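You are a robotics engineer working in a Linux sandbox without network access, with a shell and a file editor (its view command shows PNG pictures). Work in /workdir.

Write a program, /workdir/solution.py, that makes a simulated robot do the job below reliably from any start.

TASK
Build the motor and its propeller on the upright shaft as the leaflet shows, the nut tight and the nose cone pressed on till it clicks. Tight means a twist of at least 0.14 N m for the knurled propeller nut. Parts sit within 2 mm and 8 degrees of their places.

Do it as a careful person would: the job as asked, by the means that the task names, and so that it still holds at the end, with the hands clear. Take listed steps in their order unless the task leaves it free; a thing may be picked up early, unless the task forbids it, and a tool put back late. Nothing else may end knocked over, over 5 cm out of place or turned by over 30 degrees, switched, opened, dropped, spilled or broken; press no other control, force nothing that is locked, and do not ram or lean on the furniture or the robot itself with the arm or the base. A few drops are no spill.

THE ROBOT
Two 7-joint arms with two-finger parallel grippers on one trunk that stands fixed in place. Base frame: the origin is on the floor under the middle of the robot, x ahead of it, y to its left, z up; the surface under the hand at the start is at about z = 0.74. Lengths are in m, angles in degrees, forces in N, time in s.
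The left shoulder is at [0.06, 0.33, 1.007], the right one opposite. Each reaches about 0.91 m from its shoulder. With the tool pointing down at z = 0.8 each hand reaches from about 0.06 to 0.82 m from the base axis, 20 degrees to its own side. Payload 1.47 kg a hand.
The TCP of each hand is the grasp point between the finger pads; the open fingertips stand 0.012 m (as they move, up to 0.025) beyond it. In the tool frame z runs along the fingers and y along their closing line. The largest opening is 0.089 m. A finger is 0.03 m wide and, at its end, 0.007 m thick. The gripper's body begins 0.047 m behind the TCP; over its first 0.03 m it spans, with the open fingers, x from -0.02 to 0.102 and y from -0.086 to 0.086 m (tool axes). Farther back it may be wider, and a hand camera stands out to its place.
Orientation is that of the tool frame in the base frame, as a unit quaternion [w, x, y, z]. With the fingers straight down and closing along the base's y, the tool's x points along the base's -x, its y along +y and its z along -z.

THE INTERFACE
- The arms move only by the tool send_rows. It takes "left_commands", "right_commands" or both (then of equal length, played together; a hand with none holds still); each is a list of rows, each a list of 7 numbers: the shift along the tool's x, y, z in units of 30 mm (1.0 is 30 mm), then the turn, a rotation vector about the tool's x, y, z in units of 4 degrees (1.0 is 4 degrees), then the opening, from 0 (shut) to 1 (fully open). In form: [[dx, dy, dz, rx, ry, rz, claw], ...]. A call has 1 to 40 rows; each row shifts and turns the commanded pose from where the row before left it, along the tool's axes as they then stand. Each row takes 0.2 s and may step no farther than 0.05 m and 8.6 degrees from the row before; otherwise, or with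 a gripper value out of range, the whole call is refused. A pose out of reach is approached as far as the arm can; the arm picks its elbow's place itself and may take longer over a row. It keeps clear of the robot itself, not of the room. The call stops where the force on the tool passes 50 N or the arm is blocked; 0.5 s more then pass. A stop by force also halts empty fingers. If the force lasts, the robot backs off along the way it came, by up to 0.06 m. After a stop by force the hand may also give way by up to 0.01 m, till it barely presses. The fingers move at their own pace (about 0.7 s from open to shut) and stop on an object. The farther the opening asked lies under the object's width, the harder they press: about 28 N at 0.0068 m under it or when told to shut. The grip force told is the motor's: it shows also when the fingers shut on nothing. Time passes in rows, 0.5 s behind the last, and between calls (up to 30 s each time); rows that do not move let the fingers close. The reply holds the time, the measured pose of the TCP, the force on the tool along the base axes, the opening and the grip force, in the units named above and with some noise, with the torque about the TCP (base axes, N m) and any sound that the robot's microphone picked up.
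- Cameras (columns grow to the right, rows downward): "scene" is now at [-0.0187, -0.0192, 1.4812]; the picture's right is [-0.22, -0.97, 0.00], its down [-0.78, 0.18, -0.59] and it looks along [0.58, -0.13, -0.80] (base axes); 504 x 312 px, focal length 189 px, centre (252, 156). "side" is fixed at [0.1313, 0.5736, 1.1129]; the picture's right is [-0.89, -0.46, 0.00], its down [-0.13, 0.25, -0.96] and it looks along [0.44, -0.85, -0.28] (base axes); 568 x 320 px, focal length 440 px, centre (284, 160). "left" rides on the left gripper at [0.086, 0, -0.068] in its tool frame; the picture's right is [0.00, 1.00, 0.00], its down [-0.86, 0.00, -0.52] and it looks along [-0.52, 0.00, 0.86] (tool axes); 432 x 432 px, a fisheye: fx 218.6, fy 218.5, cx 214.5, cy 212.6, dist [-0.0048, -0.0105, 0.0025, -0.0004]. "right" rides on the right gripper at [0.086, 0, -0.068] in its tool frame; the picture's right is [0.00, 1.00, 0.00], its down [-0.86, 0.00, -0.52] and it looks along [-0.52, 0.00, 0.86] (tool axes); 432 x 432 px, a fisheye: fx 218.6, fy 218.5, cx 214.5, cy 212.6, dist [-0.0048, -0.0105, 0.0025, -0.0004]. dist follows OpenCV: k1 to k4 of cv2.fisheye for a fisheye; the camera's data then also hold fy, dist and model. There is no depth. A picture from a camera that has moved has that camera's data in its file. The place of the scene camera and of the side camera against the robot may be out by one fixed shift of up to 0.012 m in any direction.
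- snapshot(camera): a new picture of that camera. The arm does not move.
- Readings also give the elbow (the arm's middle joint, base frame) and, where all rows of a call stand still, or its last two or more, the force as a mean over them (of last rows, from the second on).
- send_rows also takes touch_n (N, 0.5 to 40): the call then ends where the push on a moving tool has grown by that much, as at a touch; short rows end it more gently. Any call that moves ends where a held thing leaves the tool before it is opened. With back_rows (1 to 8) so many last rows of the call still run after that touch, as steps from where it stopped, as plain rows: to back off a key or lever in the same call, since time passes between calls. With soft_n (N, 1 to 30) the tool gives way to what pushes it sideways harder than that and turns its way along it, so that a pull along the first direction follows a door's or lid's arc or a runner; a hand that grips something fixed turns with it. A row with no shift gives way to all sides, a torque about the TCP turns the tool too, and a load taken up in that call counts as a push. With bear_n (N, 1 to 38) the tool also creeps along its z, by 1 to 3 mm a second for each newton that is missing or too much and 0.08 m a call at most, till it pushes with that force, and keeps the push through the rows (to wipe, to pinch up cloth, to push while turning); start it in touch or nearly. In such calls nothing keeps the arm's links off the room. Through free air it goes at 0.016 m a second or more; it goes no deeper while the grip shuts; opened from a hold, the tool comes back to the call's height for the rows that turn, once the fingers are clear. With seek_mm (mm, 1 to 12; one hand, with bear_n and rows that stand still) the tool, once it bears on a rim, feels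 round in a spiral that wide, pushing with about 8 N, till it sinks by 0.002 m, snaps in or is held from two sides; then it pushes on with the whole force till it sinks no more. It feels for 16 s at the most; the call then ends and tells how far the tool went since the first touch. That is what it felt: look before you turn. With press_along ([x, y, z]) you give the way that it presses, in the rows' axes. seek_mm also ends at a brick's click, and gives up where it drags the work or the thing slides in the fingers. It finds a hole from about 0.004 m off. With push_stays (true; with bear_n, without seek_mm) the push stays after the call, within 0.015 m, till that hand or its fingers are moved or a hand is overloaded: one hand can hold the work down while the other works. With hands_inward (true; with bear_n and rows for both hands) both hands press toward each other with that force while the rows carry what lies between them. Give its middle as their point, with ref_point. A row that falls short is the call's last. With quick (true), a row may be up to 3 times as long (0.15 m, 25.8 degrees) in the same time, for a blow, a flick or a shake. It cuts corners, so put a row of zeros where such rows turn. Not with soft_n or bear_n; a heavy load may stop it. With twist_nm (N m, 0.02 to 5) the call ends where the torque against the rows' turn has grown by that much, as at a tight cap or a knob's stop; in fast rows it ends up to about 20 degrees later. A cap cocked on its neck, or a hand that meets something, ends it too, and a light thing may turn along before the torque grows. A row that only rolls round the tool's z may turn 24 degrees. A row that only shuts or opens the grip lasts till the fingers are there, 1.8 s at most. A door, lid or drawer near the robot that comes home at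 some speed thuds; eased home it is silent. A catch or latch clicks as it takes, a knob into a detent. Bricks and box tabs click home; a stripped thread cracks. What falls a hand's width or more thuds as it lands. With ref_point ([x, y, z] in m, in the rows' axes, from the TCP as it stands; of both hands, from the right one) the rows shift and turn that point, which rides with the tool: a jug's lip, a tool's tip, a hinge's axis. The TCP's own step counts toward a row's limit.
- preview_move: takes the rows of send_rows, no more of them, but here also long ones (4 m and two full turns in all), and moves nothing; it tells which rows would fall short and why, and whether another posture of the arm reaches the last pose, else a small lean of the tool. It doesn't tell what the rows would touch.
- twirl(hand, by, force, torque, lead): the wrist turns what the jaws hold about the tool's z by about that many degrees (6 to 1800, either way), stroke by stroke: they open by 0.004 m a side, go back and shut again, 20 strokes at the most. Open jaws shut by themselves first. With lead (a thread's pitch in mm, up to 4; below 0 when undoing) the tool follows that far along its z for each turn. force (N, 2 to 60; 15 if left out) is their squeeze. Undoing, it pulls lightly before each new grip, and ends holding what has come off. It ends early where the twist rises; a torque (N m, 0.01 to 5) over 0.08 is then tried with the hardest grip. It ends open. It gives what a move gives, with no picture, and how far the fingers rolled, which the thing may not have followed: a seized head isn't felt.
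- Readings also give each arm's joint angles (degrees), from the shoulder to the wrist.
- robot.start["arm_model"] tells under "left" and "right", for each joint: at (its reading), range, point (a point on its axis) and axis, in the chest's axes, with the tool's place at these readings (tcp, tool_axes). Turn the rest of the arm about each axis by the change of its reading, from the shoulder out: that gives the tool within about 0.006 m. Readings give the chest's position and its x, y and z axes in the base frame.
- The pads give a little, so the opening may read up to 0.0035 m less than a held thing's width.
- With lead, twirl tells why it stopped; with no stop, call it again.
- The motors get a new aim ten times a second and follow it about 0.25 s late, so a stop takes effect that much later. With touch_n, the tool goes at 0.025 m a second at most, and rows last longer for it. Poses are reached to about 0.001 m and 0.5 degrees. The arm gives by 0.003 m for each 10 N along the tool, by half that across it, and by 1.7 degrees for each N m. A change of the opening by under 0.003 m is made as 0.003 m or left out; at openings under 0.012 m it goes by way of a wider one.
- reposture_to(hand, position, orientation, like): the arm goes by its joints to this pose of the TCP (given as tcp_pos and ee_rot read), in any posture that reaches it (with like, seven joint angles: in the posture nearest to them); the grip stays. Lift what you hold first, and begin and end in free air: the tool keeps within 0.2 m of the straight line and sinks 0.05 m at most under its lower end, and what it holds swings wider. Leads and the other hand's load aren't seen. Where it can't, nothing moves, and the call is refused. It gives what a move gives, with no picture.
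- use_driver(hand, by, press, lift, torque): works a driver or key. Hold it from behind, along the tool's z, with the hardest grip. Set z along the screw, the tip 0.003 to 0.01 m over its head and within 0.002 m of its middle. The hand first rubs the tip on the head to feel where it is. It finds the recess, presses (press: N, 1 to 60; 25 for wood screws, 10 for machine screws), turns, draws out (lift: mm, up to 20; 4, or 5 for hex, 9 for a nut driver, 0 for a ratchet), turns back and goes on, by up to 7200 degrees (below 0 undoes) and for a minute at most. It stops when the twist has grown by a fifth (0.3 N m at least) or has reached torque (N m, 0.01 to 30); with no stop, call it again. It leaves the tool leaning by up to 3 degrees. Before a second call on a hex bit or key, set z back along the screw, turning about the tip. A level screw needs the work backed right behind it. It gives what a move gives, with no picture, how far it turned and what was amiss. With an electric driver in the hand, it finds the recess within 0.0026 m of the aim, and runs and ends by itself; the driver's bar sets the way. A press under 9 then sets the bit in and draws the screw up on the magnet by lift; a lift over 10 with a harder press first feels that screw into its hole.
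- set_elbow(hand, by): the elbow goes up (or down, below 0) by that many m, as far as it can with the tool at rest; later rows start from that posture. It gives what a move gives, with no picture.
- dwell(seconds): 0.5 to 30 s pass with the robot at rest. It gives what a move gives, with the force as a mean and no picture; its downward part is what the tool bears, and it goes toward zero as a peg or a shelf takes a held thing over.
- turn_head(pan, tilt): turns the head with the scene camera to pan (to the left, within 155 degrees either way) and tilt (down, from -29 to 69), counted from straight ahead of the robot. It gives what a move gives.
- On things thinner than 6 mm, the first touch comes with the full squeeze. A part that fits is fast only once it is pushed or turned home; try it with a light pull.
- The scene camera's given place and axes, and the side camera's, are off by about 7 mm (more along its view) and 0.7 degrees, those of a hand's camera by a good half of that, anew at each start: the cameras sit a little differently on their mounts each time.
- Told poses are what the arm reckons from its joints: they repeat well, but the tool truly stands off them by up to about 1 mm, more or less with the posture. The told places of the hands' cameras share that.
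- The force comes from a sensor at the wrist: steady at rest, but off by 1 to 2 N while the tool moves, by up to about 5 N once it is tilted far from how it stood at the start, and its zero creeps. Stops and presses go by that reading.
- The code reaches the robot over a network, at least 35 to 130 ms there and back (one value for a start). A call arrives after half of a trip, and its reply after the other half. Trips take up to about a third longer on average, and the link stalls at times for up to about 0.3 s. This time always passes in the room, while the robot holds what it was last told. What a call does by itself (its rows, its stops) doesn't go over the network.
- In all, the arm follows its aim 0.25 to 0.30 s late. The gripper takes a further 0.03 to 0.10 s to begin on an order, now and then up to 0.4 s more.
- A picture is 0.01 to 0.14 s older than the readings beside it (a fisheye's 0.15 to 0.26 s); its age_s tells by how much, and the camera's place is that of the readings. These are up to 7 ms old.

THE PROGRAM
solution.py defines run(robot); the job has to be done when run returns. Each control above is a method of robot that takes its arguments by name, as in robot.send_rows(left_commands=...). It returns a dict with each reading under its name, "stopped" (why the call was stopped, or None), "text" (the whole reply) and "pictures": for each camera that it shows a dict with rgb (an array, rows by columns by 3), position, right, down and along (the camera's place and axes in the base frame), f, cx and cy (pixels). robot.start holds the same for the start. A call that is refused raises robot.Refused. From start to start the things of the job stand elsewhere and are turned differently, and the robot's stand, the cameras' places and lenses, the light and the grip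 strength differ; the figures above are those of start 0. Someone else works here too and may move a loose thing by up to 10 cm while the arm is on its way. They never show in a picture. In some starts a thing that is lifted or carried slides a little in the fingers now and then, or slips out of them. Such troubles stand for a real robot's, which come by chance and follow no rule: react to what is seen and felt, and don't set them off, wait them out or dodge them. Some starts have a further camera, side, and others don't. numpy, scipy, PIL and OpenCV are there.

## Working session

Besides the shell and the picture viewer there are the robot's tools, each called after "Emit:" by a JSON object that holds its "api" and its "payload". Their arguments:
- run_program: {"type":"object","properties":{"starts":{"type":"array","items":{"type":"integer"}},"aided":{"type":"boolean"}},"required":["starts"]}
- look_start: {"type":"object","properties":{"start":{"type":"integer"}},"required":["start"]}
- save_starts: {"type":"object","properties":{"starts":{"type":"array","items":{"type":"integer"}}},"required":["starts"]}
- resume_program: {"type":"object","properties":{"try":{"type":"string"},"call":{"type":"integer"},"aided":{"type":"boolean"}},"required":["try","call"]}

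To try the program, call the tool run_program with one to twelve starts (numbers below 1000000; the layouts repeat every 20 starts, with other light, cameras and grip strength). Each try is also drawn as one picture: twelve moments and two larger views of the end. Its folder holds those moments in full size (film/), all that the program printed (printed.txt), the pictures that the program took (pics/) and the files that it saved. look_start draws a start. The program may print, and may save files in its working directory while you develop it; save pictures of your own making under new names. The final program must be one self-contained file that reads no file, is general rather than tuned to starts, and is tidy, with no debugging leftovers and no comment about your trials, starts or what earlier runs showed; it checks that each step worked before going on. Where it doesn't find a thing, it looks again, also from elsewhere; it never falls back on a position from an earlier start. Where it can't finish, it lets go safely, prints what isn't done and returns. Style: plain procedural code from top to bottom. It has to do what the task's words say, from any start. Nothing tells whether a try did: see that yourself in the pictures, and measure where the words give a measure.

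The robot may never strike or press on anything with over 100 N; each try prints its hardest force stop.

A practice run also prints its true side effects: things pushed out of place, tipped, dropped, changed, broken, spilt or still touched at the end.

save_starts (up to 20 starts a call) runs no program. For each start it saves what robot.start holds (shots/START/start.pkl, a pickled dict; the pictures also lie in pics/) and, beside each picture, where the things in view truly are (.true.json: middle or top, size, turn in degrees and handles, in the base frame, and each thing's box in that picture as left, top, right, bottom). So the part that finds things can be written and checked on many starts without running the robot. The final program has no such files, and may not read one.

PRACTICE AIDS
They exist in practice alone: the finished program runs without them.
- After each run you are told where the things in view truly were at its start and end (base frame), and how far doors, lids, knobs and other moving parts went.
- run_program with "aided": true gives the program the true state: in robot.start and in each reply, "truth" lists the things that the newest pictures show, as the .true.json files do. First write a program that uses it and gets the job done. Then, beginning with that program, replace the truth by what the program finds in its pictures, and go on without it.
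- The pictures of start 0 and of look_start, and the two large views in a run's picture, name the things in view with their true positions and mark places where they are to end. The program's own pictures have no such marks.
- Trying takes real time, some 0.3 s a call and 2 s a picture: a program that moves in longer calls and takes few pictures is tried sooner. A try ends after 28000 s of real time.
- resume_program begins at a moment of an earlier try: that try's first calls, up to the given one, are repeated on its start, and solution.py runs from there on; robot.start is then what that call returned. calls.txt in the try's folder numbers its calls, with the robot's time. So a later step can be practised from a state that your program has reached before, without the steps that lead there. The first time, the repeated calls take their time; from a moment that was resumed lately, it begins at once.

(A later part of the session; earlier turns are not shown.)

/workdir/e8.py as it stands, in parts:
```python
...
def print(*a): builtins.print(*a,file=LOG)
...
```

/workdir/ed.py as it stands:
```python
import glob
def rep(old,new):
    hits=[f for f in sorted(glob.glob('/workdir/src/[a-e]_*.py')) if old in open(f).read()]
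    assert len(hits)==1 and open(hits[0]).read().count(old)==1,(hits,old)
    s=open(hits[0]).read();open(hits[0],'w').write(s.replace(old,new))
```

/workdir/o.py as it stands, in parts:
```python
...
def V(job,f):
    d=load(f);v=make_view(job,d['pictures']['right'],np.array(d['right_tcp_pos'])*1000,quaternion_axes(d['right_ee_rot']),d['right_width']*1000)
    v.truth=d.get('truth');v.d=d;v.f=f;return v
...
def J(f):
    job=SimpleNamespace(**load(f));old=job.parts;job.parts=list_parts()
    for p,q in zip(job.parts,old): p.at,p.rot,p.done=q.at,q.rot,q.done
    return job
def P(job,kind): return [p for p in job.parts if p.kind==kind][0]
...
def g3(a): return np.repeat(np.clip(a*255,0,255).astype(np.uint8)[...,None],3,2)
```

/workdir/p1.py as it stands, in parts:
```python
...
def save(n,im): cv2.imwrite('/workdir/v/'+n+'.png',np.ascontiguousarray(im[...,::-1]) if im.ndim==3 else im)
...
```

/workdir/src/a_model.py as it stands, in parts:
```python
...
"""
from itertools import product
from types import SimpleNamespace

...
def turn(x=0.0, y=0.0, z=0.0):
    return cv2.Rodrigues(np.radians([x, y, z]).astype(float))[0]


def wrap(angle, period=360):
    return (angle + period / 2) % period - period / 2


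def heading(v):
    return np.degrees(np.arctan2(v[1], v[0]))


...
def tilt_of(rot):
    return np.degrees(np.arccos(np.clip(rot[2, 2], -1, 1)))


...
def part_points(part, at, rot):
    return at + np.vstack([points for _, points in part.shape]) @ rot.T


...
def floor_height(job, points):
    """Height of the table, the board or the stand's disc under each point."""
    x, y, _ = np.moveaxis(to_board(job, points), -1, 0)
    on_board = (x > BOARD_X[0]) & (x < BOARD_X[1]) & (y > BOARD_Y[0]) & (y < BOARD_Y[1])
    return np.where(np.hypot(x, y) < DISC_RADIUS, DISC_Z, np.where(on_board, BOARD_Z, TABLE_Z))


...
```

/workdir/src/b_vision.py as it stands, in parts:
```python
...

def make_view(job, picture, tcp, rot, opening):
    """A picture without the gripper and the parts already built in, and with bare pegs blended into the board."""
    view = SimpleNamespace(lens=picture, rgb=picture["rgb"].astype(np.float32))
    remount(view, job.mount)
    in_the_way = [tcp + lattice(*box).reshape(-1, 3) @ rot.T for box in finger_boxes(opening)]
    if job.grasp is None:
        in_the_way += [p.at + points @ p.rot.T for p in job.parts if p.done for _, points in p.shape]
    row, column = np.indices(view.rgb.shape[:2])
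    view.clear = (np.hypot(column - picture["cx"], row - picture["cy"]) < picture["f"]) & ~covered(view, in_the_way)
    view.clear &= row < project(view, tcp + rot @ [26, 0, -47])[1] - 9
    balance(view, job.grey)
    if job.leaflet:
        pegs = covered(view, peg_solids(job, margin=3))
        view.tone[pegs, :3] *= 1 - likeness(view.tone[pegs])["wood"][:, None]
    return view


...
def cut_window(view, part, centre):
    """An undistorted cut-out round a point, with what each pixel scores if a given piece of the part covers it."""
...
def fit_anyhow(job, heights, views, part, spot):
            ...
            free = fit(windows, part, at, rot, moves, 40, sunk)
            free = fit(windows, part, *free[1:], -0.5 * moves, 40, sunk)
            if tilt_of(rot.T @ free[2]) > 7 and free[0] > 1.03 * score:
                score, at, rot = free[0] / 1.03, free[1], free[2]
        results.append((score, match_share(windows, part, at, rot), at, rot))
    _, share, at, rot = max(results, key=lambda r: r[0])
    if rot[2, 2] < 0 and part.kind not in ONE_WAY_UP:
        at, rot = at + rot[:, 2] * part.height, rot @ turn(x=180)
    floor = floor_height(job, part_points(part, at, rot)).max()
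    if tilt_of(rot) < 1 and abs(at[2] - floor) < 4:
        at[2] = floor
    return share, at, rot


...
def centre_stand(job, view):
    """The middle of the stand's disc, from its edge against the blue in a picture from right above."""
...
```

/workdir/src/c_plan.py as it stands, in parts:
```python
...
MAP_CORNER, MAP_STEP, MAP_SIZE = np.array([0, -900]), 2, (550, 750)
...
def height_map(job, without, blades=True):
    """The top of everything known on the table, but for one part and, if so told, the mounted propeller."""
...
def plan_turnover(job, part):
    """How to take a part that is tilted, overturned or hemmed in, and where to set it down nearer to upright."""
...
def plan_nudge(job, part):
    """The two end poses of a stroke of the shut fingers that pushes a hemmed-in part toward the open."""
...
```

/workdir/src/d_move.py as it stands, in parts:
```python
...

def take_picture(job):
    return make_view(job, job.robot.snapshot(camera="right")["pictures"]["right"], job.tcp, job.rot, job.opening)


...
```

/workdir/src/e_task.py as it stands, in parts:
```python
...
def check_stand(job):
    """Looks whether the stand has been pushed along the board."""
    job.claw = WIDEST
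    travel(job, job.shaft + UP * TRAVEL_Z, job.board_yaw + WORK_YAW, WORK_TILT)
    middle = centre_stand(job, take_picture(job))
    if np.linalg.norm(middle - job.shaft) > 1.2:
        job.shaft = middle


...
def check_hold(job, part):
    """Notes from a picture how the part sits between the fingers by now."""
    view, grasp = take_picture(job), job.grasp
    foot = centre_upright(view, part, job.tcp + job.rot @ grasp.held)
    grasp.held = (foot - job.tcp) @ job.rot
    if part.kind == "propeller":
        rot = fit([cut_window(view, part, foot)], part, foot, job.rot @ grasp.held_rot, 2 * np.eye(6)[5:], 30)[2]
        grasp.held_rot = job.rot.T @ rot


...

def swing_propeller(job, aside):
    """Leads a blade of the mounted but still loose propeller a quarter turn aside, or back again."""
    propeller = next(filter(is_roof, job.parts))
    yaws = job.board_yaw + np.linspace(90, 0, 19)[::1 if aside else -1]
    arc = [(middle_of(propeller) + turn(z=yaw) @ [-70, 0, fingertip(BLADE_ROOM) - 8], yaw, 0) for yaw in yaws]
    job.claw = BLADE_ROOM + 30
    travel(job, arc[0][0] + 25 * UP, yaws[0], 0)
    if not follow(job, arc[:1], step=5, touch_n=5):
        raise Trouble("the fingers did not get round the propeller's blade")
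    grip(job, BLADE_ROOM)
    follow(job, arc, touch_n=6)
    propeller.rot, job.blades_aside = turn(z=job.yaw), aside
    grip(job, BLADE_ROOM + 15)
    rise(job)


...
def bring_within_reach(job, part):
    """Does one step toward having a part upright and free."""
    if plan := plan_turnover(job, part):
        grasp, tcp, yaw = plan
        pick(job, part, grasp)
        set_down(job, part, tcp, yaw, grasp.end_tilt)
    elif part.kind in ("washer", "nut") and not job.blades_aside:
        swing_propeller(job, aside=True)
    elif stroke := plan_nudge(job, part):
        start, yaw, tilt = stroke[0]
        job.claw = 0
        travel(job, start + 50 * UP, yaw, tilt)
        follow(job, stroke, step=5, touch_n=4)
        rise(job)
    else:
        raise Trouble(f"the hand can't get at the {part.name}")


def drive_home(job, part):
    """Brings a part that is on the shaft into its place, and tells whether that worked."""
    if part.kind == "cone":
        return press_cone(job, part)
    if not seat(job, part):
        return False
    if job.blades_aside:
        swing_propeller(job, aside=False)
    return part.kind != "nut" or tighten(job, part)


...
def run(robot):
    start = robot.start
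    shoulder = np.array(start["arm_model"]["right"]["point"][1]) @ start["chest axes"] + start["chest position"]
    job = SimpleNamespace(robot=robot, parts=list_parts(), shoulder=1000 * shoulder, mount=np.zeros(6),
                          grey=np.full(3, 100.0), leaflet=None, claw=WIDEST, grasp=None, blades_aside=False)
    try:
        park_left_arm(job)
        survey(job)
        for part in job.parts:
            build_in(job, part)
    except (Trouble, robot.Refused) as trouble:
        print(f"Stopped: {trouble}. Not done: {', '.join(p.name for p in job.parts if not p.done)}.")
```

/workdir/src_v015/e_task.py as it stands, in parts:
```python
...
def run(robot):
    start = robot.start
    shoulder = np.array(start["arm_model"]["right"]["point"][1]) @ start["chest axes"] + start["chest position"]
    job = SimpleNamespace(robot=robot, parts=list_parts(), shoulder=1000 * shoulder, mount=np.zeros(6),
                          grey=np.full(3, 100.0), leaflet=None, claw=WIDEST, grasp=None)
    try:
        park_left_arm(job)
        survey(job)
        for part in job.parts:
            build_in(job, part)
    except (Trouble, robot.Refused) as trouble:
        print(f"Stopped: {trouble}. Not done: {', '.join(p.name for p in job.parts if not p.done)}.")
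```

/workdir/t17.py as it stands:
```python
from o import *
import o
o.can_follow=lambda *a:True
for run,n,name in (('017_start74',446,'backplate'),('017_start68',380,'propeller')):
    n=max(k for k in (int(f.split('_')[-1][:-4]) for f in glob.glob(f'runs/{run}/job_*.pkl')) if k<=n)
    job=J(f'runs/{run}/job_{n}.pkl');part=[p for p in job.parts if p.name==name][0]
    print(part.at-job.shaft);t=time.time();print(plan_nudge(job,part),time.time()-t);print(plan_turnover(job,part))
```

```bash
cd /workdir && python - <<'E'
from ed import rep
rep('''    floor = floor_height(job, part_points(part, at, rot)).max()
    if tilt_of(rot) < 1 and abs(at[2] - floor) < 4:
''','''    floor = min(floor_height(job, part_points(part, at, rot)), key=lambda z: abs(z - at[2]))
    if tilt_of(rot) < 1 and abs(at[2] - floor) < 5:
''')
rep("def make_view(job, picture, tcp, rot, opening):","def make_view(job, picture, tcp, rot, opening, built_in):")
rep('''    """A picture without the gripper and the parts already built in, and with bare pegs blended into the board."""''','''    """A picture without the gripper and these built-in parts, and with bare pegs blended into the board."""''')
rep('''    if job.grasp is None:
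        in_the_way += [p.at + points @ p.rot.T for p in job.parts if p.done for _, points in p.shape]
''','''    in_the_way += [part.at + points @ part.rot.T for part in built_in for _, points in part.shape]
''')
rep('''def take_picture(job):
    return make_view(job, job.robot.snapshot(camera="right")["pictures"]["right"], job.tcp, job.rot, job.opening)
''','''def take_picture(job, of_shaft=False):
    picture = job.robot.snapshot(camera="right")["pictures"]["right"]
    return make_view(job, picture, job.tcp, job.rot, job.opening, [p for p in job.parts if p.done and not of_shaft])
''')
rep("view, grasp = take_picture(job), job.grasp","view, grasp = take_picture(job, of_shaft=True), job.grasp")
rep('''    """Looks whether the stand has been pushed along the board."""''','''    """Looks whether the stand has been pushed along the board, or the propeller turned on it."""''')
rep('''    middle = centre_stand(job, take_picture(job))
    if np.linalg.norm(middle - job.shaft) > 1.2:
        job.shaft = middle
''','''    view = take_picture(job, of_shaft=True)
    middle = centre_stand(job, view)
    if np.linalg.norm(middle - job.shaft) > 1.2:
        job.shaft = middle
    for propeller in filter(is_roof, job.parts):
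        windows = [cut_window(view, propeller, propeller.at)]
        propeller.rot = max((turn(z=yaw) for yaw in range(180)), key=partial(match, windows, propeller, propeller.at))
''')
rep("from itertools import product\n","from functools import partial\nfrom itertools import product\n")
rep('''def swing_propeller(job, aside):
    """Leads a blade of the mounted but still loose propeller a quarter turn aside, or back again."""
    propeller = next(filter(is_roof, job.parts))
    yaws = job.board_yaw + np.linspace(90, 0, 19)[::1 if aside else -1]
''','''def blade_yaw(job):
    """How the mounted propeller stands on the board: 90 is along it, as in the leaflet, and 0 across it."""
    return 45 + wrap(heading(next(filter(is_roof, job.parts)).rot[:, 0]) - job.board_yaw - 45, 180)


def swing_propeller(job, yaw):
    """Leads a blade of the mounted but still loose propeller round the shaft."""
    propeller = next(filter(is_roof, job.parts))
    yaws = job.board_yaw + np.linspace(blade_yaw(job), yaw, 19)
''')
rep("propeller.rot, job.blades_aside = turn(z=job.yaw), aside","propeller.rot = turn(z=job.yaw)")
rep('''and not job.blades_aside:
        swing_propeller(job, aside=True)''','''and blade_yaw(job) > 20:
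        swing_propeller(job, 0)''')
rep('''    if job.blades_aside:
        swing_propeller(job, aside=False)''','''    if part.kind in ("washer", "nut") and abs(blade_yaw(job) - 90) > 4:
        swing_propeller(job, 90)''')
rep(", grasp=None, blades_aside=False)",", grasp=None)")
E
sed -i "s/d\['right_width'\]\*1000)/d['right_width']*1000,[p for p in job.parts if p.done])/" o.py
cat >> t17.py <<'E'
job=J('runs/017_start74/job_444.pkl') if os.path.exists('runs/017_start74/job_444.pkl') else J(sorted(glob.glob('runs/017_start74/job_4??.pkl'))[-1]);part=P(job,'backplate');part.at[2]=749
print([(p.name,p.at-job.shaft,round(tilt_of(p.rot)),round(heading(p.rot[:,0]))) for p in job.parts if not p.done and p.at is not None])
print(plan_nudge(job,part),plan_turnover(job,part))
h=height_map(job,None);c=((part.at[:2]-MAP_CORNER)/2).astype(int)
save('a',cv2.resize(g3((h[c[0]-40:c[0]+40,c[1]-40:c[1]+40]-735)/50),None,fx=5,fy=5,interpolation=0))
E
python t17.py | tail -2
```

```text
[('backplate', array([-79.82, -34.1 , 749.  ]), 0, 34), ('propeller', array([ -83.89, -179.14,  761.  ]), 0, 91), ('washer', array([  74.83, -189.66,  761.  ]), 0, 96), ('nut', array([  75.05, -249.99,  761.  ]), 0, 98), ('nose cone', array([-110.51,  -10.14,  749.  ]), 0, 13)]
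None None
```

View /workdir/v/a.png

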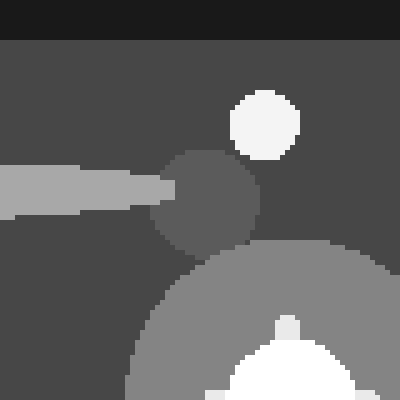

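```bash
cd /workdir && ls && wc -l src/*.py && cat mk.sh && cat src/y_drop.py && cat src/z_dev.py
```

```text
__pycache__
an1.py
an2.py
an3.py
an4.py
an5.py
an6.py
an7.py
an8.py
an9.py
cal008.pkl
calobs.pkl
caltrue.pkl
colours.pkl
e1.py
e2.py
e3.py
e4.py
e5.py
e6.py
e7.py
e8.py
ed.py
jobs.pkl
lg.sh
lib0.py
lib1.py
mk.sh
o.py
p1.py
pics
post.py
runs
sd.py
sd.sh
shots
sm.sh
solution.py
src
src_v015
start0
t1.py
t10.py
t11.py
t12.py
t13.py
t14.py
t15.py
t16.py
t17.py
t2.py
t3.py
t4.py
t5.py
t6.py
t7.py
t8.py
t9.py
tl.py
v
vl.py
  208 src/a_model.py
  400 src/b_vision.py
  254 src/c_plan.py
  162 src/d_move.py
  391 src/e_task.py
   18 src/y_drop.py
    3 src/y_res.py
   11 src/y_torque.py
   80 src/z_dev.py
 1527 total
#!/bin/bash
cd /workdir; cat src/a_model.py src/b_vision.py src/c_plan.py src/d_move.py src/e_task.py "$@" > solution.py; python -m py_compile solution.py; python -m pyflakes solution.py 2>/dev/null; wc -l solution.py

# ---- practice only: let go of parts on the way, to test the recovery
_P_DROP = dict(bearing=0.15, mount=0.3, stator=0.3, spacer=0.7, bell=0.5, hub=0.6, backplate=0.6, propeller=0.6, washer=0.9, nut=0.9, cone=0.9)
_fl = follow_legs; _seen = set(); _rng = [None]
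def follow_legs(job, legs, step):
    part = _D['part']
    if _rng[0] is None: _rng[0] = np.random.default_rng(int(job.robot.start['pictures']['right']['rgb'].astype(np.int64).sum()) % 100000)
    if _D['stack'] and _D['stack'][-1] == 'thread' and part.name not in _seen:
        _seen.add(part.name)
        u, w = _rng[0].random(2)
        if u < _P_DROP[part.kind]:
            path = [p for leg in legs for p in leg]
            path = path[:max(2, int(len(path) * (0.25 + 0.75 * w)))]
            _fl(job, [path], step)
            grip(job, job.grasp.width + 8); grip(job, 0)
            log('  ! TESTDROP', part.name, job.tcp - job.shaft, _true(part, job.tcp))
            raise Trouble('test drop')
    return _fl(job, legs, step)


# ======== development harness ========
import pickle, builtins, time, traceback, functools
np.set_printoptions(suppress=True, linewidth=220, precision=1)
_LOG = open('log.txt', 'w', buffering=1)
_D = dict(n=0, part=None, stack=[], truth=None, job=None)
_TN = dict(bearing='ball bearing',mount='cross mount',stator='copper stator',spacer='brass spacer',bell='motor bell',hub='blue drive hub',backplate='spinner backplate',propeller='black propeller',washer='white washer',nut='knurled propeller nut',cone='green nose cone')
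def log(*a): builtins.print(*a, file=_LOG)
def _true(part, near):
    L = [t for t in _D['truth'] or [] if t['name'] == _TN[part.kind]]
    if not L: return ''
    t = min(L, key=lambda t: np.linalg.norm(np.array(t['centre']) * 1000 - near))
    return f"T{np.round(np.array(t['centre']) * 1000).astype(int)}/{t['tilt']}"
class _Proxy:
    def __init__(s, r): s._r = r; s.start = r.start; s.Refused = r.Refused
    def __getattr__(s, name):
        f = getattr(s._r, name)
        def call(**kw):
            _D['n'] += 1; n = _D['n']; tag = _D['stack'][-1] if _D['stack'] else ''
            try: r = f(**kw)
            except s._r.Refused as e:
                log(n, tag, name, 'REFUSED', e); raise
            if 'truth' in r: _D['truth'] = r['truth']
            if name == 'snapshot':
                d = dict(_D['last']); d.update(r); d.pop('text', None)
                pickle.dump({k: v for k, v in vars(_D['job']).items() if k != 'robot'}, open(f'job_{n}.pkl', 'wb')) if _D['job'] else 0
                pickle.dump(d, open(f"p{n:04d}_{_D['part'].kind if _D['part'] else 'x'}_{tag}.pkl", 'wb')); log(n, tag, 'snapshot')
            elif name == 'preview_move':
                if 'right hand would fall short' in r: log(n, tag, 'preview', r['text'][:200])
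            else:
                _D['last'] = r; p = 1000 * np.array(r['right_tcp_pos']); R = quaternion_axes(r['right_ee_rot'])
                ex = ' | '.join(r['text'].split('head pan, tilt')[1].split('\n')[1:]).split('; the commanded')[0].replace('the force on the tool changed by as much as was asked', 'TOUCH').replace(' (right hand)', '')
                log(n, tag, name if name != 'send_rows' else ','.join(k[:4] for k in kw if 'comm' not in k), r['t'], p, f"y{wrap(heading(R[:, 1]) + 90):.0f} t{np.degrees(np.arctan2(R[2, 0], -R[2, 2])):.0f}", 'F', r['right_force'], f"w{r['right_width'] * 1000:.1f}", 'J', np.round(r['right_joint angles']).astype(int).tolist(), 'E' + str(np.round(100 * np.array(r['right_elbow'])).astype(int)), _true(_D['part'], p) if _D['part'] else '', ex)
            r = dict(r); r.pop('truth', None)
            return r
        return call
def _wrap(name, after=None):
    f = globals()[name]
    @functools.wraps(f)
    def g(*a, **k):
        if name == 'build_in': _D['part'] = a[1]; log('==', a[1].name)
        _D['stack'].append(name); t0 = time.process_time()
        try:
            r = f(*a, **k)
            if after: log('  *', name, after(r, *a), f'cpu {time.process_time() - t0:.1f}')
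            return r
        except Trouble as e:
            log('  ! TROUBLE', name, e); raise
        finally: _D['stack'].pop()
    globals()[name] = g
def _pp(p): return f"{p.name} none" if p.at is None else f"{p.name} {p.at + p.rot[:, 2] * p.height / 2} tilt {tilt_of(p.rot):.0f} hd {heading(p.rot[:, 2]):.0f} " + _true(p, p.at)
def _pg(g): return g and f"cost {g.cost:.1f} yaw {g.yaw:.0f} tilt {g.tilt} open {g.opening} held {g.held} gr {g.grounded} end {getattr(g, 'end_tilt', '')}"
def _sv(r, job):
    _D['job'] = job; pickle.dump({k: v for k, v in vars(job).items() if k != 'robot'}, open('job.pkl', 'wb'))
    return f"{job.mount} shaft {job.shaft} {job.board_yaw:.2f} leaflet {job.leaflet}"
def _sb(r, job, part):
    pickle.dump({k: v for k, v in vars(job).items() if k != 'robot'}, open(f"job_{_D['n']}.pkl", 'wb')); return 'done'
_wrap('survey', _sv); _wrap('build_in', _sb)
for _n in 'search pick set_down thread let_go'.split(): _wrap(_n)
for _n in 'seat tighten press_cone'.split(): _wrap(_n, lambda r, *a: r)
_wrap('feel_top', lambda r, *a: round(r, 1)); _wrap('check_hold', lambda r, job, p: f"{job.tcp + job.rot @ job.grasp.held - job.shaft} {heading(job.rot @ job.grasp.held_rot[:, 0]):.0f}"); _wrap('centre_stand', lambda r, job, v: r - job.shaft); _wrap('swing_propeller')
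_wrap('spot_part', lambda r, job, v, p: _pp(p)); _wrap('plan_nudge', lambda r, *a: r); _wrap('fit_anyhow', lambda r, job, h, v, p, s: f"{p.kind} {r[0]:.2f} {r[1]} {tilt_of(r[2]):.0f}"); _wrap('confirm', lambda r, v, p: f"{r} {_D.get('share', 0):.2f} " + _pp(p))
_wrap('plan_pick', lambda r, *a: _pg(r)); _wrap('plan_turnover', lambda r, *a: r and f"{_pg(r[0])} -> {r[1]} {r[2]:.0f}")
_ms = match_share
def match_share(*a):
    _D['share'] = _ms(*a); return _D['share']
_run = run
def _after(robot): pass
def run(robot):
    r = _Proxy(robot)
    try: _run(r); _after(r)
    except Exception: log(traceback.format_exc()); raise
    log('FINAL', [(t['name'][-7:], np.round(np.array(t['centre']) * 1000).astype(int).tolist(), t.get('tilt')) for t in _D['truth'] or [] if t['name'] in _TN.values()])

def _resume(robot, path):
    job = SimpleNamespace(**pickle.load(open('/workdir/runs/' + path, 'rb')), robot=robot); old = job.parts; job.parts = list_parts()
    for p, q in zip(job.parts, old): p.at, p.rot, p.done, p.seat = q.at, q.rot, q.done, q.seat
    note(job, robot.start); adopt_pose(job, job.yaw); _D['job'] = job; _D['last'] = robot.start; _D['truth'] = robot.start.get('truth'); _sv(0, job)
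    return job
```

```bash
cd /workdir && cat src/a_model.py && cat src/d_move.py
```

```text
"""Builds the motor and its propeller on the upright shaft, with the right arm and its hand camera.

Lengths are in mm and angles in degrees; only the calls to the robot use metres.
"""
from functools import partial
from itertools import product
from types import SimpleNamespace

import cv2
import numpy as np
from scipy.ndimage import maximum_filter1d
from scipy.optimize import least_squares, minimize
from scipy.spatial.transform import Rotation


# ---------------------------------------------------------------- geometry

UP = np.array([0.0, 0.0, 1.0])


def unit(v):
    return v / np.linalg.norm(v, axis=-1, keepdims=True)


def turn(x=0.0, y=0.0, z=0.0):
    return cv2.Rodrigues(np.radians([x, y, z]).astype(float))[0]


def wrap(angle, period=360):
    return (angle + period / 2) % period - period / 2


def heading(v):
    return np.degrees(np.arctan2(v[1], v[0]))


def ramp(x, zero, one):
    return np.clip((x - zero) / (one - zero), 0, 1)


def lattice(xs, ys, zs):
    return np.stack(np.meshgrid(xs, ys, zs, indexing="ij"), -1).astype(float)


def ring(radius, z, n=20):
    a = np.arange(n) * 2 * np.pi / n
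    return np.c_[radius * np.cos(a), radius * np.sin(a), np.full(n, float(z))]


def drum(radius, low, high):
    return np.vstack([ring(radius, low), ring(radius, high)])


def spokes(colour, count, outline, low, high):
    """Evenly spaced arms; the outline lists (radius, half width)."""
    points = np.array([[r, side * w, z] for r, w in outline for side in (-1, 1) for z in (low, high)])
    return [(colour, points @ turn(z=360 * i / count).T) for i in range(count)]


def bored(colour, radius, height):
    return [(colour, drum(radius, 0, height)), ("hole", ring(3, 0)), ("hole", ring(3, height))]


# ---------------------------------------------------------------- the kit

TABLE_Z = 740
BOARD_Z = TABLE_Z + 9
PEG_Z = DISC_Z = BOARD_Z + 12
COLLAR_Z = BOARD_Z + 26
TIP_Z = BOARD_Z + 122
DISC_RADIUS = 66
BOARD_X, BOARD_Y = (-145, 125), (-330, 330)  # the board's edges, from the shaft
TABLE_X, TABLE_Y = (-255, 330), (-560, 368)  # the same for the part of the table where things can lie

# What each part looks like: convex pieces round its axis, the first in its telling colour.
SHAPES = {
    "bearing": [("seal", ring(6.5, 6)), ("seal", ring(6.5, 0)), ("steel", drum(8, 0, 6)),
                (None, ring(3.5, -0.1)), (None, ring(3.5, 6.1))],
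    "mount": bored("red", 11.3, 28) + spokes("red", 4, [(9, 6), (32, 4), (34, 2)], 0, 4),
    "stator": [("copper", drum(20.3, 17, 19)), ("copper", drum(20.3, 1, 3)), ("iron", drum(21.3, 3, 17)),
               (None, ring(13.5, 1)), (None, ring(13.5, 19))],
    "spacer": bored("brass", 6, 4),
    "bell": [("red", drum(25, 25, 30)), ("iron", drum(25, 0, 25)), ("iron", ring(22, 0))],
    "hub": bored("blue", 11, 10),
    "backplate": bored("white", 21, 4),
    "propeller": spokes("orange", 2, [(108, 7), (133, 3)], 5, 7) + bored("black", 11, 12)
    + spokes("black", 2, [(11, 3), (33, 7), (55, 9.5), (82, 9), (108, 7)], 5, 7),
    "washer": bored("white", 9.5, 3),
    "nut": bored("brass", 12.5, 14),
    "cone": [("green", np.vstack([ring(r, z) for r, z in
                                  [(13, 0), (13, 10), (12.2, 16), (10, 22), (7.8, 27), (4.9, 31), (2, 34)]]))],
}

# In the leaflet's order: name, shape, width, height, height of its seat over the collar, the band of its wall
# that can be gripped, how far over its foot the pads should end, and its peg on the board (None: it lies loose).
STEPS = [
    ("lower bearing", "bearing", 16, 6, 0, (0, 6), -2, (75, 130)),
    ("cross mount", "mount", 22.6, 28, 2, (10, 28), 14, None),
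    ("stator", "stator", 42, 20, 6, (2, 18), 9, None),
    ("upper bearing", "bearing", 16, 6, 26, (0, 6), -1, (75, 190)),
    ("spacer", "spacer", 12, 4, 32, (0, 4), -2, (75, 250)),
    ("bell", "bell", 50, 30, 11, (0, 30), 12, None),
    ("drive hub", "hub", 22, 10, 41, (0, 10), 0, (75, -130)),
    ("backplate", "backplate", 42, 4, 51, (0, 4), -2, (-5, -155)),
    ("propeller", "propeller", 22, 12, 55, (0, 12), 0, (-85, -180)),
    ("washer", "washer", 19, 3, 67, (0, 3), -2, (75, -190)),
    ("nut", "nut", 25, 14, 77, (0, 14), 2, (75, -250)),
    ("nose cone", "cone", 27, 34, 88, (0, 10), 2, None),
]
NUT_TRAVEL, NUT_PITCH, NUT_TORQUE = 6, 1.0, 0.2
BLADE_ROOM = 23  # an opening that holds a blade loosely
ONE_WAY_UP = ("mount", "bell", "cone")
LYING_TILT = {**dict.fromkeys(SHAPES, 90), "mount": 121, "cone": 106}


def list_parts():
    """A part's pose is the middle of its foot (at) and its axes (rot)."""
    return [SimpleNamespace(name=name, kind=kind, shape=SHAPES[kind], width=width, height=height, band=band,
                            seat=COLLAR_Z + seat, pad_end=pad_end, peg=peg, at=None, rot=np.eye(3), done=False)
            for name, kind, width, height, seat, band, pad_end, peg in STEPS]


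def tilt_of(rot):
    return np.degrees(np.arccos(np.clip(rot[2, 2], -1, 1)))


def middle_of(part):
    return part.at + part.rot[:, 2] * part.height / 2


def reach_of(part):
    """How far the part reaches from the middle of its foot."""
    return max(np.abs(points).max() for _, points in part.shape)


def part_points(part, at, rot):
    return at + np.vstack([points for _, points in part.shape]) @ rot.T


def from_board(job, x, y, z):
    return job.shaft + turn(z=job.board_yaw) @ [x, y, z]


def to_board(job, points):
    return (points - job.shaft) @ turn(z=job.board_yaw)


def peg_solids(job, margin=0):
    """The board's pegs, with the two on which the propeller's blades rest."""
    pegs = [(*p.peg, 9 if p.kind in ("backplate", "propeller") else 6, PEG_Z) for p in job.parts if p.peg]
    pegs += [(p.peg[0], p.peg[1] + y, 5, PEG_Z + 5) for p in job.parts if p.kind == "propeller" for y in (-75, 75)]
    return [from_board(job, x, y, 0) + drum(radius + margin, BOARD_Z, top + margin) for x, y, radius, top in pegs]


def floor_height(job, points):
    """Height of the table, the board or the stand's disc under each point."""
    x, y, _ = np.moveaxis(to_board(job, points), -1, 0)
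    on_board = (x > BOARD_X[0]) & (x < BOARD_X[1]) & (y > BOARD_Y[0]) & (y < BOARD_Y[1])
    return np.where(np.hypot(x, y) < DISC_RADIUS, DISC_Z, np.where(on_board, BOARD_Z, TABLE_Z))


def gap_under(job, part, at, rot):
    points = part_points(part, at, rot)
    return np.min(points[:, 2] - floor_height(job, points))


# ---------------------------------------------------------------- the gripper

WIDEST = 88.8
PALM_ROOM = 42  # how far behind the TCP the shaft may reach between the fingers


def fingertip(opening):
    """How far the fingertips stand beyond the TCP."""
    return np.interp(opening, [0, 16, 27, 40, 49, 67, WIDEST], [24.3, 25.2, 25.2, 24.4, 23.2, 19.9, 12.4])


def finger_boxes(opening):
    """The fingers and their links as (x, y, z) ranges in the tool frame."""
    tip, half = fingertip(opening), opening / 2
    boxes = [((-15, 15), (half, half + 7), (tip - 11, tip)),
             ((-15, 15), (half, half + 13), (tip - 45, tip - 11)),
             ((-13, 13), (half, half + 28), (tip - 58, tip - 45)),
             ((-13, 13), (half / 2, min(half + 50, 86)), (tip - 90, tip - 58))]
    return boxes + [(x, (-y[1], -y[0]), z) for x, y, z in boxes]


BODY_BOXES = [((-26, 26), (-52, 52), (-85, -47)),
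              ((-38, 38), (-52, 52), (-185, -85)),
              ((-56, -33), (-17, 17), (-120, -83)),
              ((38, 110), (-18, 18), (-130, -88)),
              ((75, 103), (-18, 18), (-88, -68)),
              ((-75, 75), (-75, 75), (-300, -200))]


def tool_axes(yaw, tilt):
    """Fingers down with the camera on the side of yaw, then swung toward that side by tilt."""
    return turn(z=yaw) @ turn(y=-tilt) @ np.diag([1.0, -1.0, -1.0])


def box_skins(boxes, spacing):
    skins = []
    for box in boxes:
        points = lattice(*(np.linspace(a, b, int((b - a) / spacing) + 2) for a, b in box))
        outside = np.ones(points.shape[:3], bool)
        outside[1:-1, 1:-1, 1:-1] = False
        skins.append(points[outside])
    return np.vstack(skins)


# ---------------------------------------------------------------- moving

class Trouble(Exception):
    """A step did not work out."""


def quaternion_axes(quaternion):
    return Rotation.from_quat(np.roll(quaternion, -1)).as_matrix()


def note(job, reply):
    job.tcp, job.rot = 1000 * np.array(reply["right_tcp_pos"]), quaternion_axes(reply["right_ee_rot"])
    job.force, job.opening = np.array(reply["right_force"]), 1000 * reply["right_width"]
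    job.elbow, job.joints = 1000 * np.array(reply["right_elbow"]), reply["right_joint angles"]
    job.stopped, job.heard = reply.get("stopped"), str(reply.get("heard"))


def step_row(at, rot, next_at, next_rot, opening):
    shift = rot.T @ (next_at - at) / 30
    twist = Rotation.from_matrix(rot.T @ next_rot).as_rotvec(degrees=True) / 4
    return [float(v) for v in (*shift, *twist, min(opening / WIDEST, 1))]


def in_steps(job, path, step, swing):
    """From the arm's present aim through poses given as (tcp, yaw, tilt), in steps of x, y, z, yaw and tilt."""
    poses = [np.hstack([job.aim, job.yaw, job.tilt])]
    for goal in map(np.hstack, path):
        gap = goal - poses[-1]
        count = int(max(np.linalg.norm(gap[:3]) / step, np.linalg.norm(gap[3:]) / swing)) + 1
        poses += list(np.linspace(poses[-1], goal, count + 1)[1:])
    return np.array(poses)


def path_rows(job, path, step, swing):
    poses = [(job.aim, job.aim_rot)] + [(p[:3], tool_axes(*p[3:])) for p in in_steps(job, path, step, swing)[1:]]
    return [step_row(*a, *b, job.claw) for a, b in zip(poses, poses[1:])]


def can_follow(job, path):
    try:
        reply = job.robot.preview_move(right_commands=path_rows(job, path, 200, 30))
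    except job.robot.Refused:
        return False
    return "right hand would fall short" not in reply


def follow(job, path, step=45, settle=False, **options):
    """Moves through the poses and tells whether the arm got to the last without being stopped."""
    rows = path_rows(job, path, step, 7.5)
    if settle:
        rows += [[0] * 6 + rows[-1][6:]] * 2
    for first in range(0, len(rows), 40):
        note(job, job.robot.send_rows(right_commands=rows[first:first + 40], **options))
        if job.stopped:
            break
    at, yaw, tilt = path[-1]
    rot = tool_axes(yaw, tilt)
    error = Rotation.from_matrix(rot.T @ job.rot).as_rotvec(degrees=True)
    arrived = not job.stopped and np.linalg.norm(job.tcp - at) < 4 and np.linalg.norm(error) < 2
    if arrived:
        job.aim, job.aim_rot, job.yaw, job.tilt = (at + job.tcp) / 2, rot @ turn(*error / 2), yaw, tilt
    else:
        adopt_pose(job, (job.yaw + yaw) / 2)
    return arrived


def adopt_pose(job, near_yaw):
    """Takes the measured pose as the arm's aim."""
    job.aim, job.aim_rot = job.tcp, job.rot
    job.yaw = near_yaw + wrap(heading(job.rot[:, 1]) + 90 - near_yaw)
    job.tilt = np.degrees(np.arctan2(job.rot[2, 0], -job.rot[2, 2]))


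def go(job, at, **options):
    return follow(job, [(at, job.yaw, job.tilt)], **options)


def at_height(point, z):
    return np.array([point[0], point[1], z])


def route(job, tcp, yaw, tilt, start=None):
    """Straight up, across above the shaft with the hand hanging fairly straight, and straight down."""
    here, here_yaw, here_tilt = start or (job.aim, job.yaw, job.tilt)
    swung = min(tilt, here_tilt) < -5 or max(tilt, here_tilt) > 40
    over_here, over_there = (at_height(p, max(p[2], TRAVEL_Z + 30 * swung)) for p in (here, tcp))
    poses = [(here, here_yaw, here_tilt), (over_here, here_yaw, here_tilt),
             (over_here, here_yaw, np.clip(here_tilt, 0, 35)), (over_there, yaw, np.clip(tilt, 0, 35)),
             (over_there, yaw, tilt), (tcp, yaw, tilt)]
    legs = [b for a, b in zip(poses, poses[1:]) if np.abs(np.hstack(a) - np.hstack(b)).max() > 2]
    return legs[:-1] + poses[-1:]


def follow_legs(job, legs, step):
    """Moves through free air leg by leg, and keeps the elbow from swinging out to the side."""
    for leg in legs:
        if not follow(job, leg, step, settle=leg is legs[-1]):
            raise Trouble(job.stopped or "the arm fell short of where it was sent")
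        if job.elbow[1] < job.shoulder[1] - 100 and abs(job.joints[2]) > 25:
            note(job, job.robot.set_elbow(hand="right", by=0.15))
            adopt_pose(job, job.yaw)


def travel(job, tcp, yaw, tilt):
    follow_legs(job, [[pose] for pose in route(job, tcp, yaw, tilt)], 45)


def carry(job, part, tcp, yaw, tilt):
    """Takes the held part to a pose, calmly and no higher than need be."""
    poses = in_steps(job, [(at_height(at, job.aim[2]), *angles) for at, *angles in route(job, tcp, yaw, tilt)], 18, 5)
    poses[:, 2] = lowest_heights(job, part, poses)
    path = [(pose[:3], *pose[3:]) for pose in poses] + [(tcp, yaw, tilt)]
    follow_legs(job, [path[first:first + 12] for first in range(0, len(path), 12)], 20)


def grip(job, opening):
    job.claw = opening
    note(job, job.robot.send_rows(right_commands=[[0] * 6 + [float(min(opening / WIDEST, 1))]] * 3))


def untwist(job, tcp):
    """Brings the arm, in free air, into its plain elbow-up posture with the hand at this place."""
    azimuth, rot = heading(tcp - job.shoulder), tool_axes(WORK_YAW, WORK_TILT)
    note(job, job.robot.reposture_to(hand="right", position=(tcp / 1000).tolist(),
                                     orientation=np.roll(Rotation.from_matrix(rot).as_quat(), 1).tolist(),
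                                     like=[float(azimuth) - 25, 10, 20, 90, 20, 70, float(azimuth) - 110]))
    adopt_pose(job, WORK_YAW)


def untwist_over_shaft(job):
    go(job, at_height(job.aim, TRAVEL_Z + 50))
    untwist(job, job.shaft + UP * (TRAVEL_Z + 50))


def park_left_arm(job):
    start = job.robot.start
    at, rot = 1000 * np.array(start["left_tcp_pos"]), quaternion_axes(start["left_ee_rot"])
    goal = job.shoulder * [1, -1, 1] + [240, 120, 45]
    poses = [(at + (goal - at) * s, turn(z=30 * s) @ rot) for s in np.linspace(0, 1, 17)]
    job.robot.send_rows(left_commands=[step_row(*a, *b, WIDEST) for a, b in zip(poses, poses[1:])])


def take_picture(job, of_shaft=False):
    picture = job.robot.snapshot(camera="right")["pictures"]["right"]
    return make_view(job, picture, job.tcp, job.rot, job.opening, [p for p in job.parts if p.done and not of_shaft])


def look_down(job, point, z, yaw=None):
    """A picture from over a point, or as near to that as the arm reaches; with z None, from as low as is safe."""
    yaw = heading(point - job.shoulder) + 60 if yaw is None else yaw
    rot = tool_axes(yaw, WORK_TILT)
    tcp = at_height(point - 50 * turn(z=yaw)[:, 0], z or TRAVEL_Z)
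    tcp[0] = max(tcp[0], job.shoulder[0] + 270)
    while stretch(job, tcp, rot) > 610 or leaflet_height(job, tcp + ring(120, 0)).max() > tcp[2] + 30:
        tcp -= 10 * unit(at_height(tcp - job.shoulder, 0))
    if z is None:
        tcp[2] = min(TRAVEL_Z, lowest_look(job, tcp, rot))
    job.claw = WIDEST
    travel(job, tcp, yaw, WORK_TILT)
    return take_picture(job)
```

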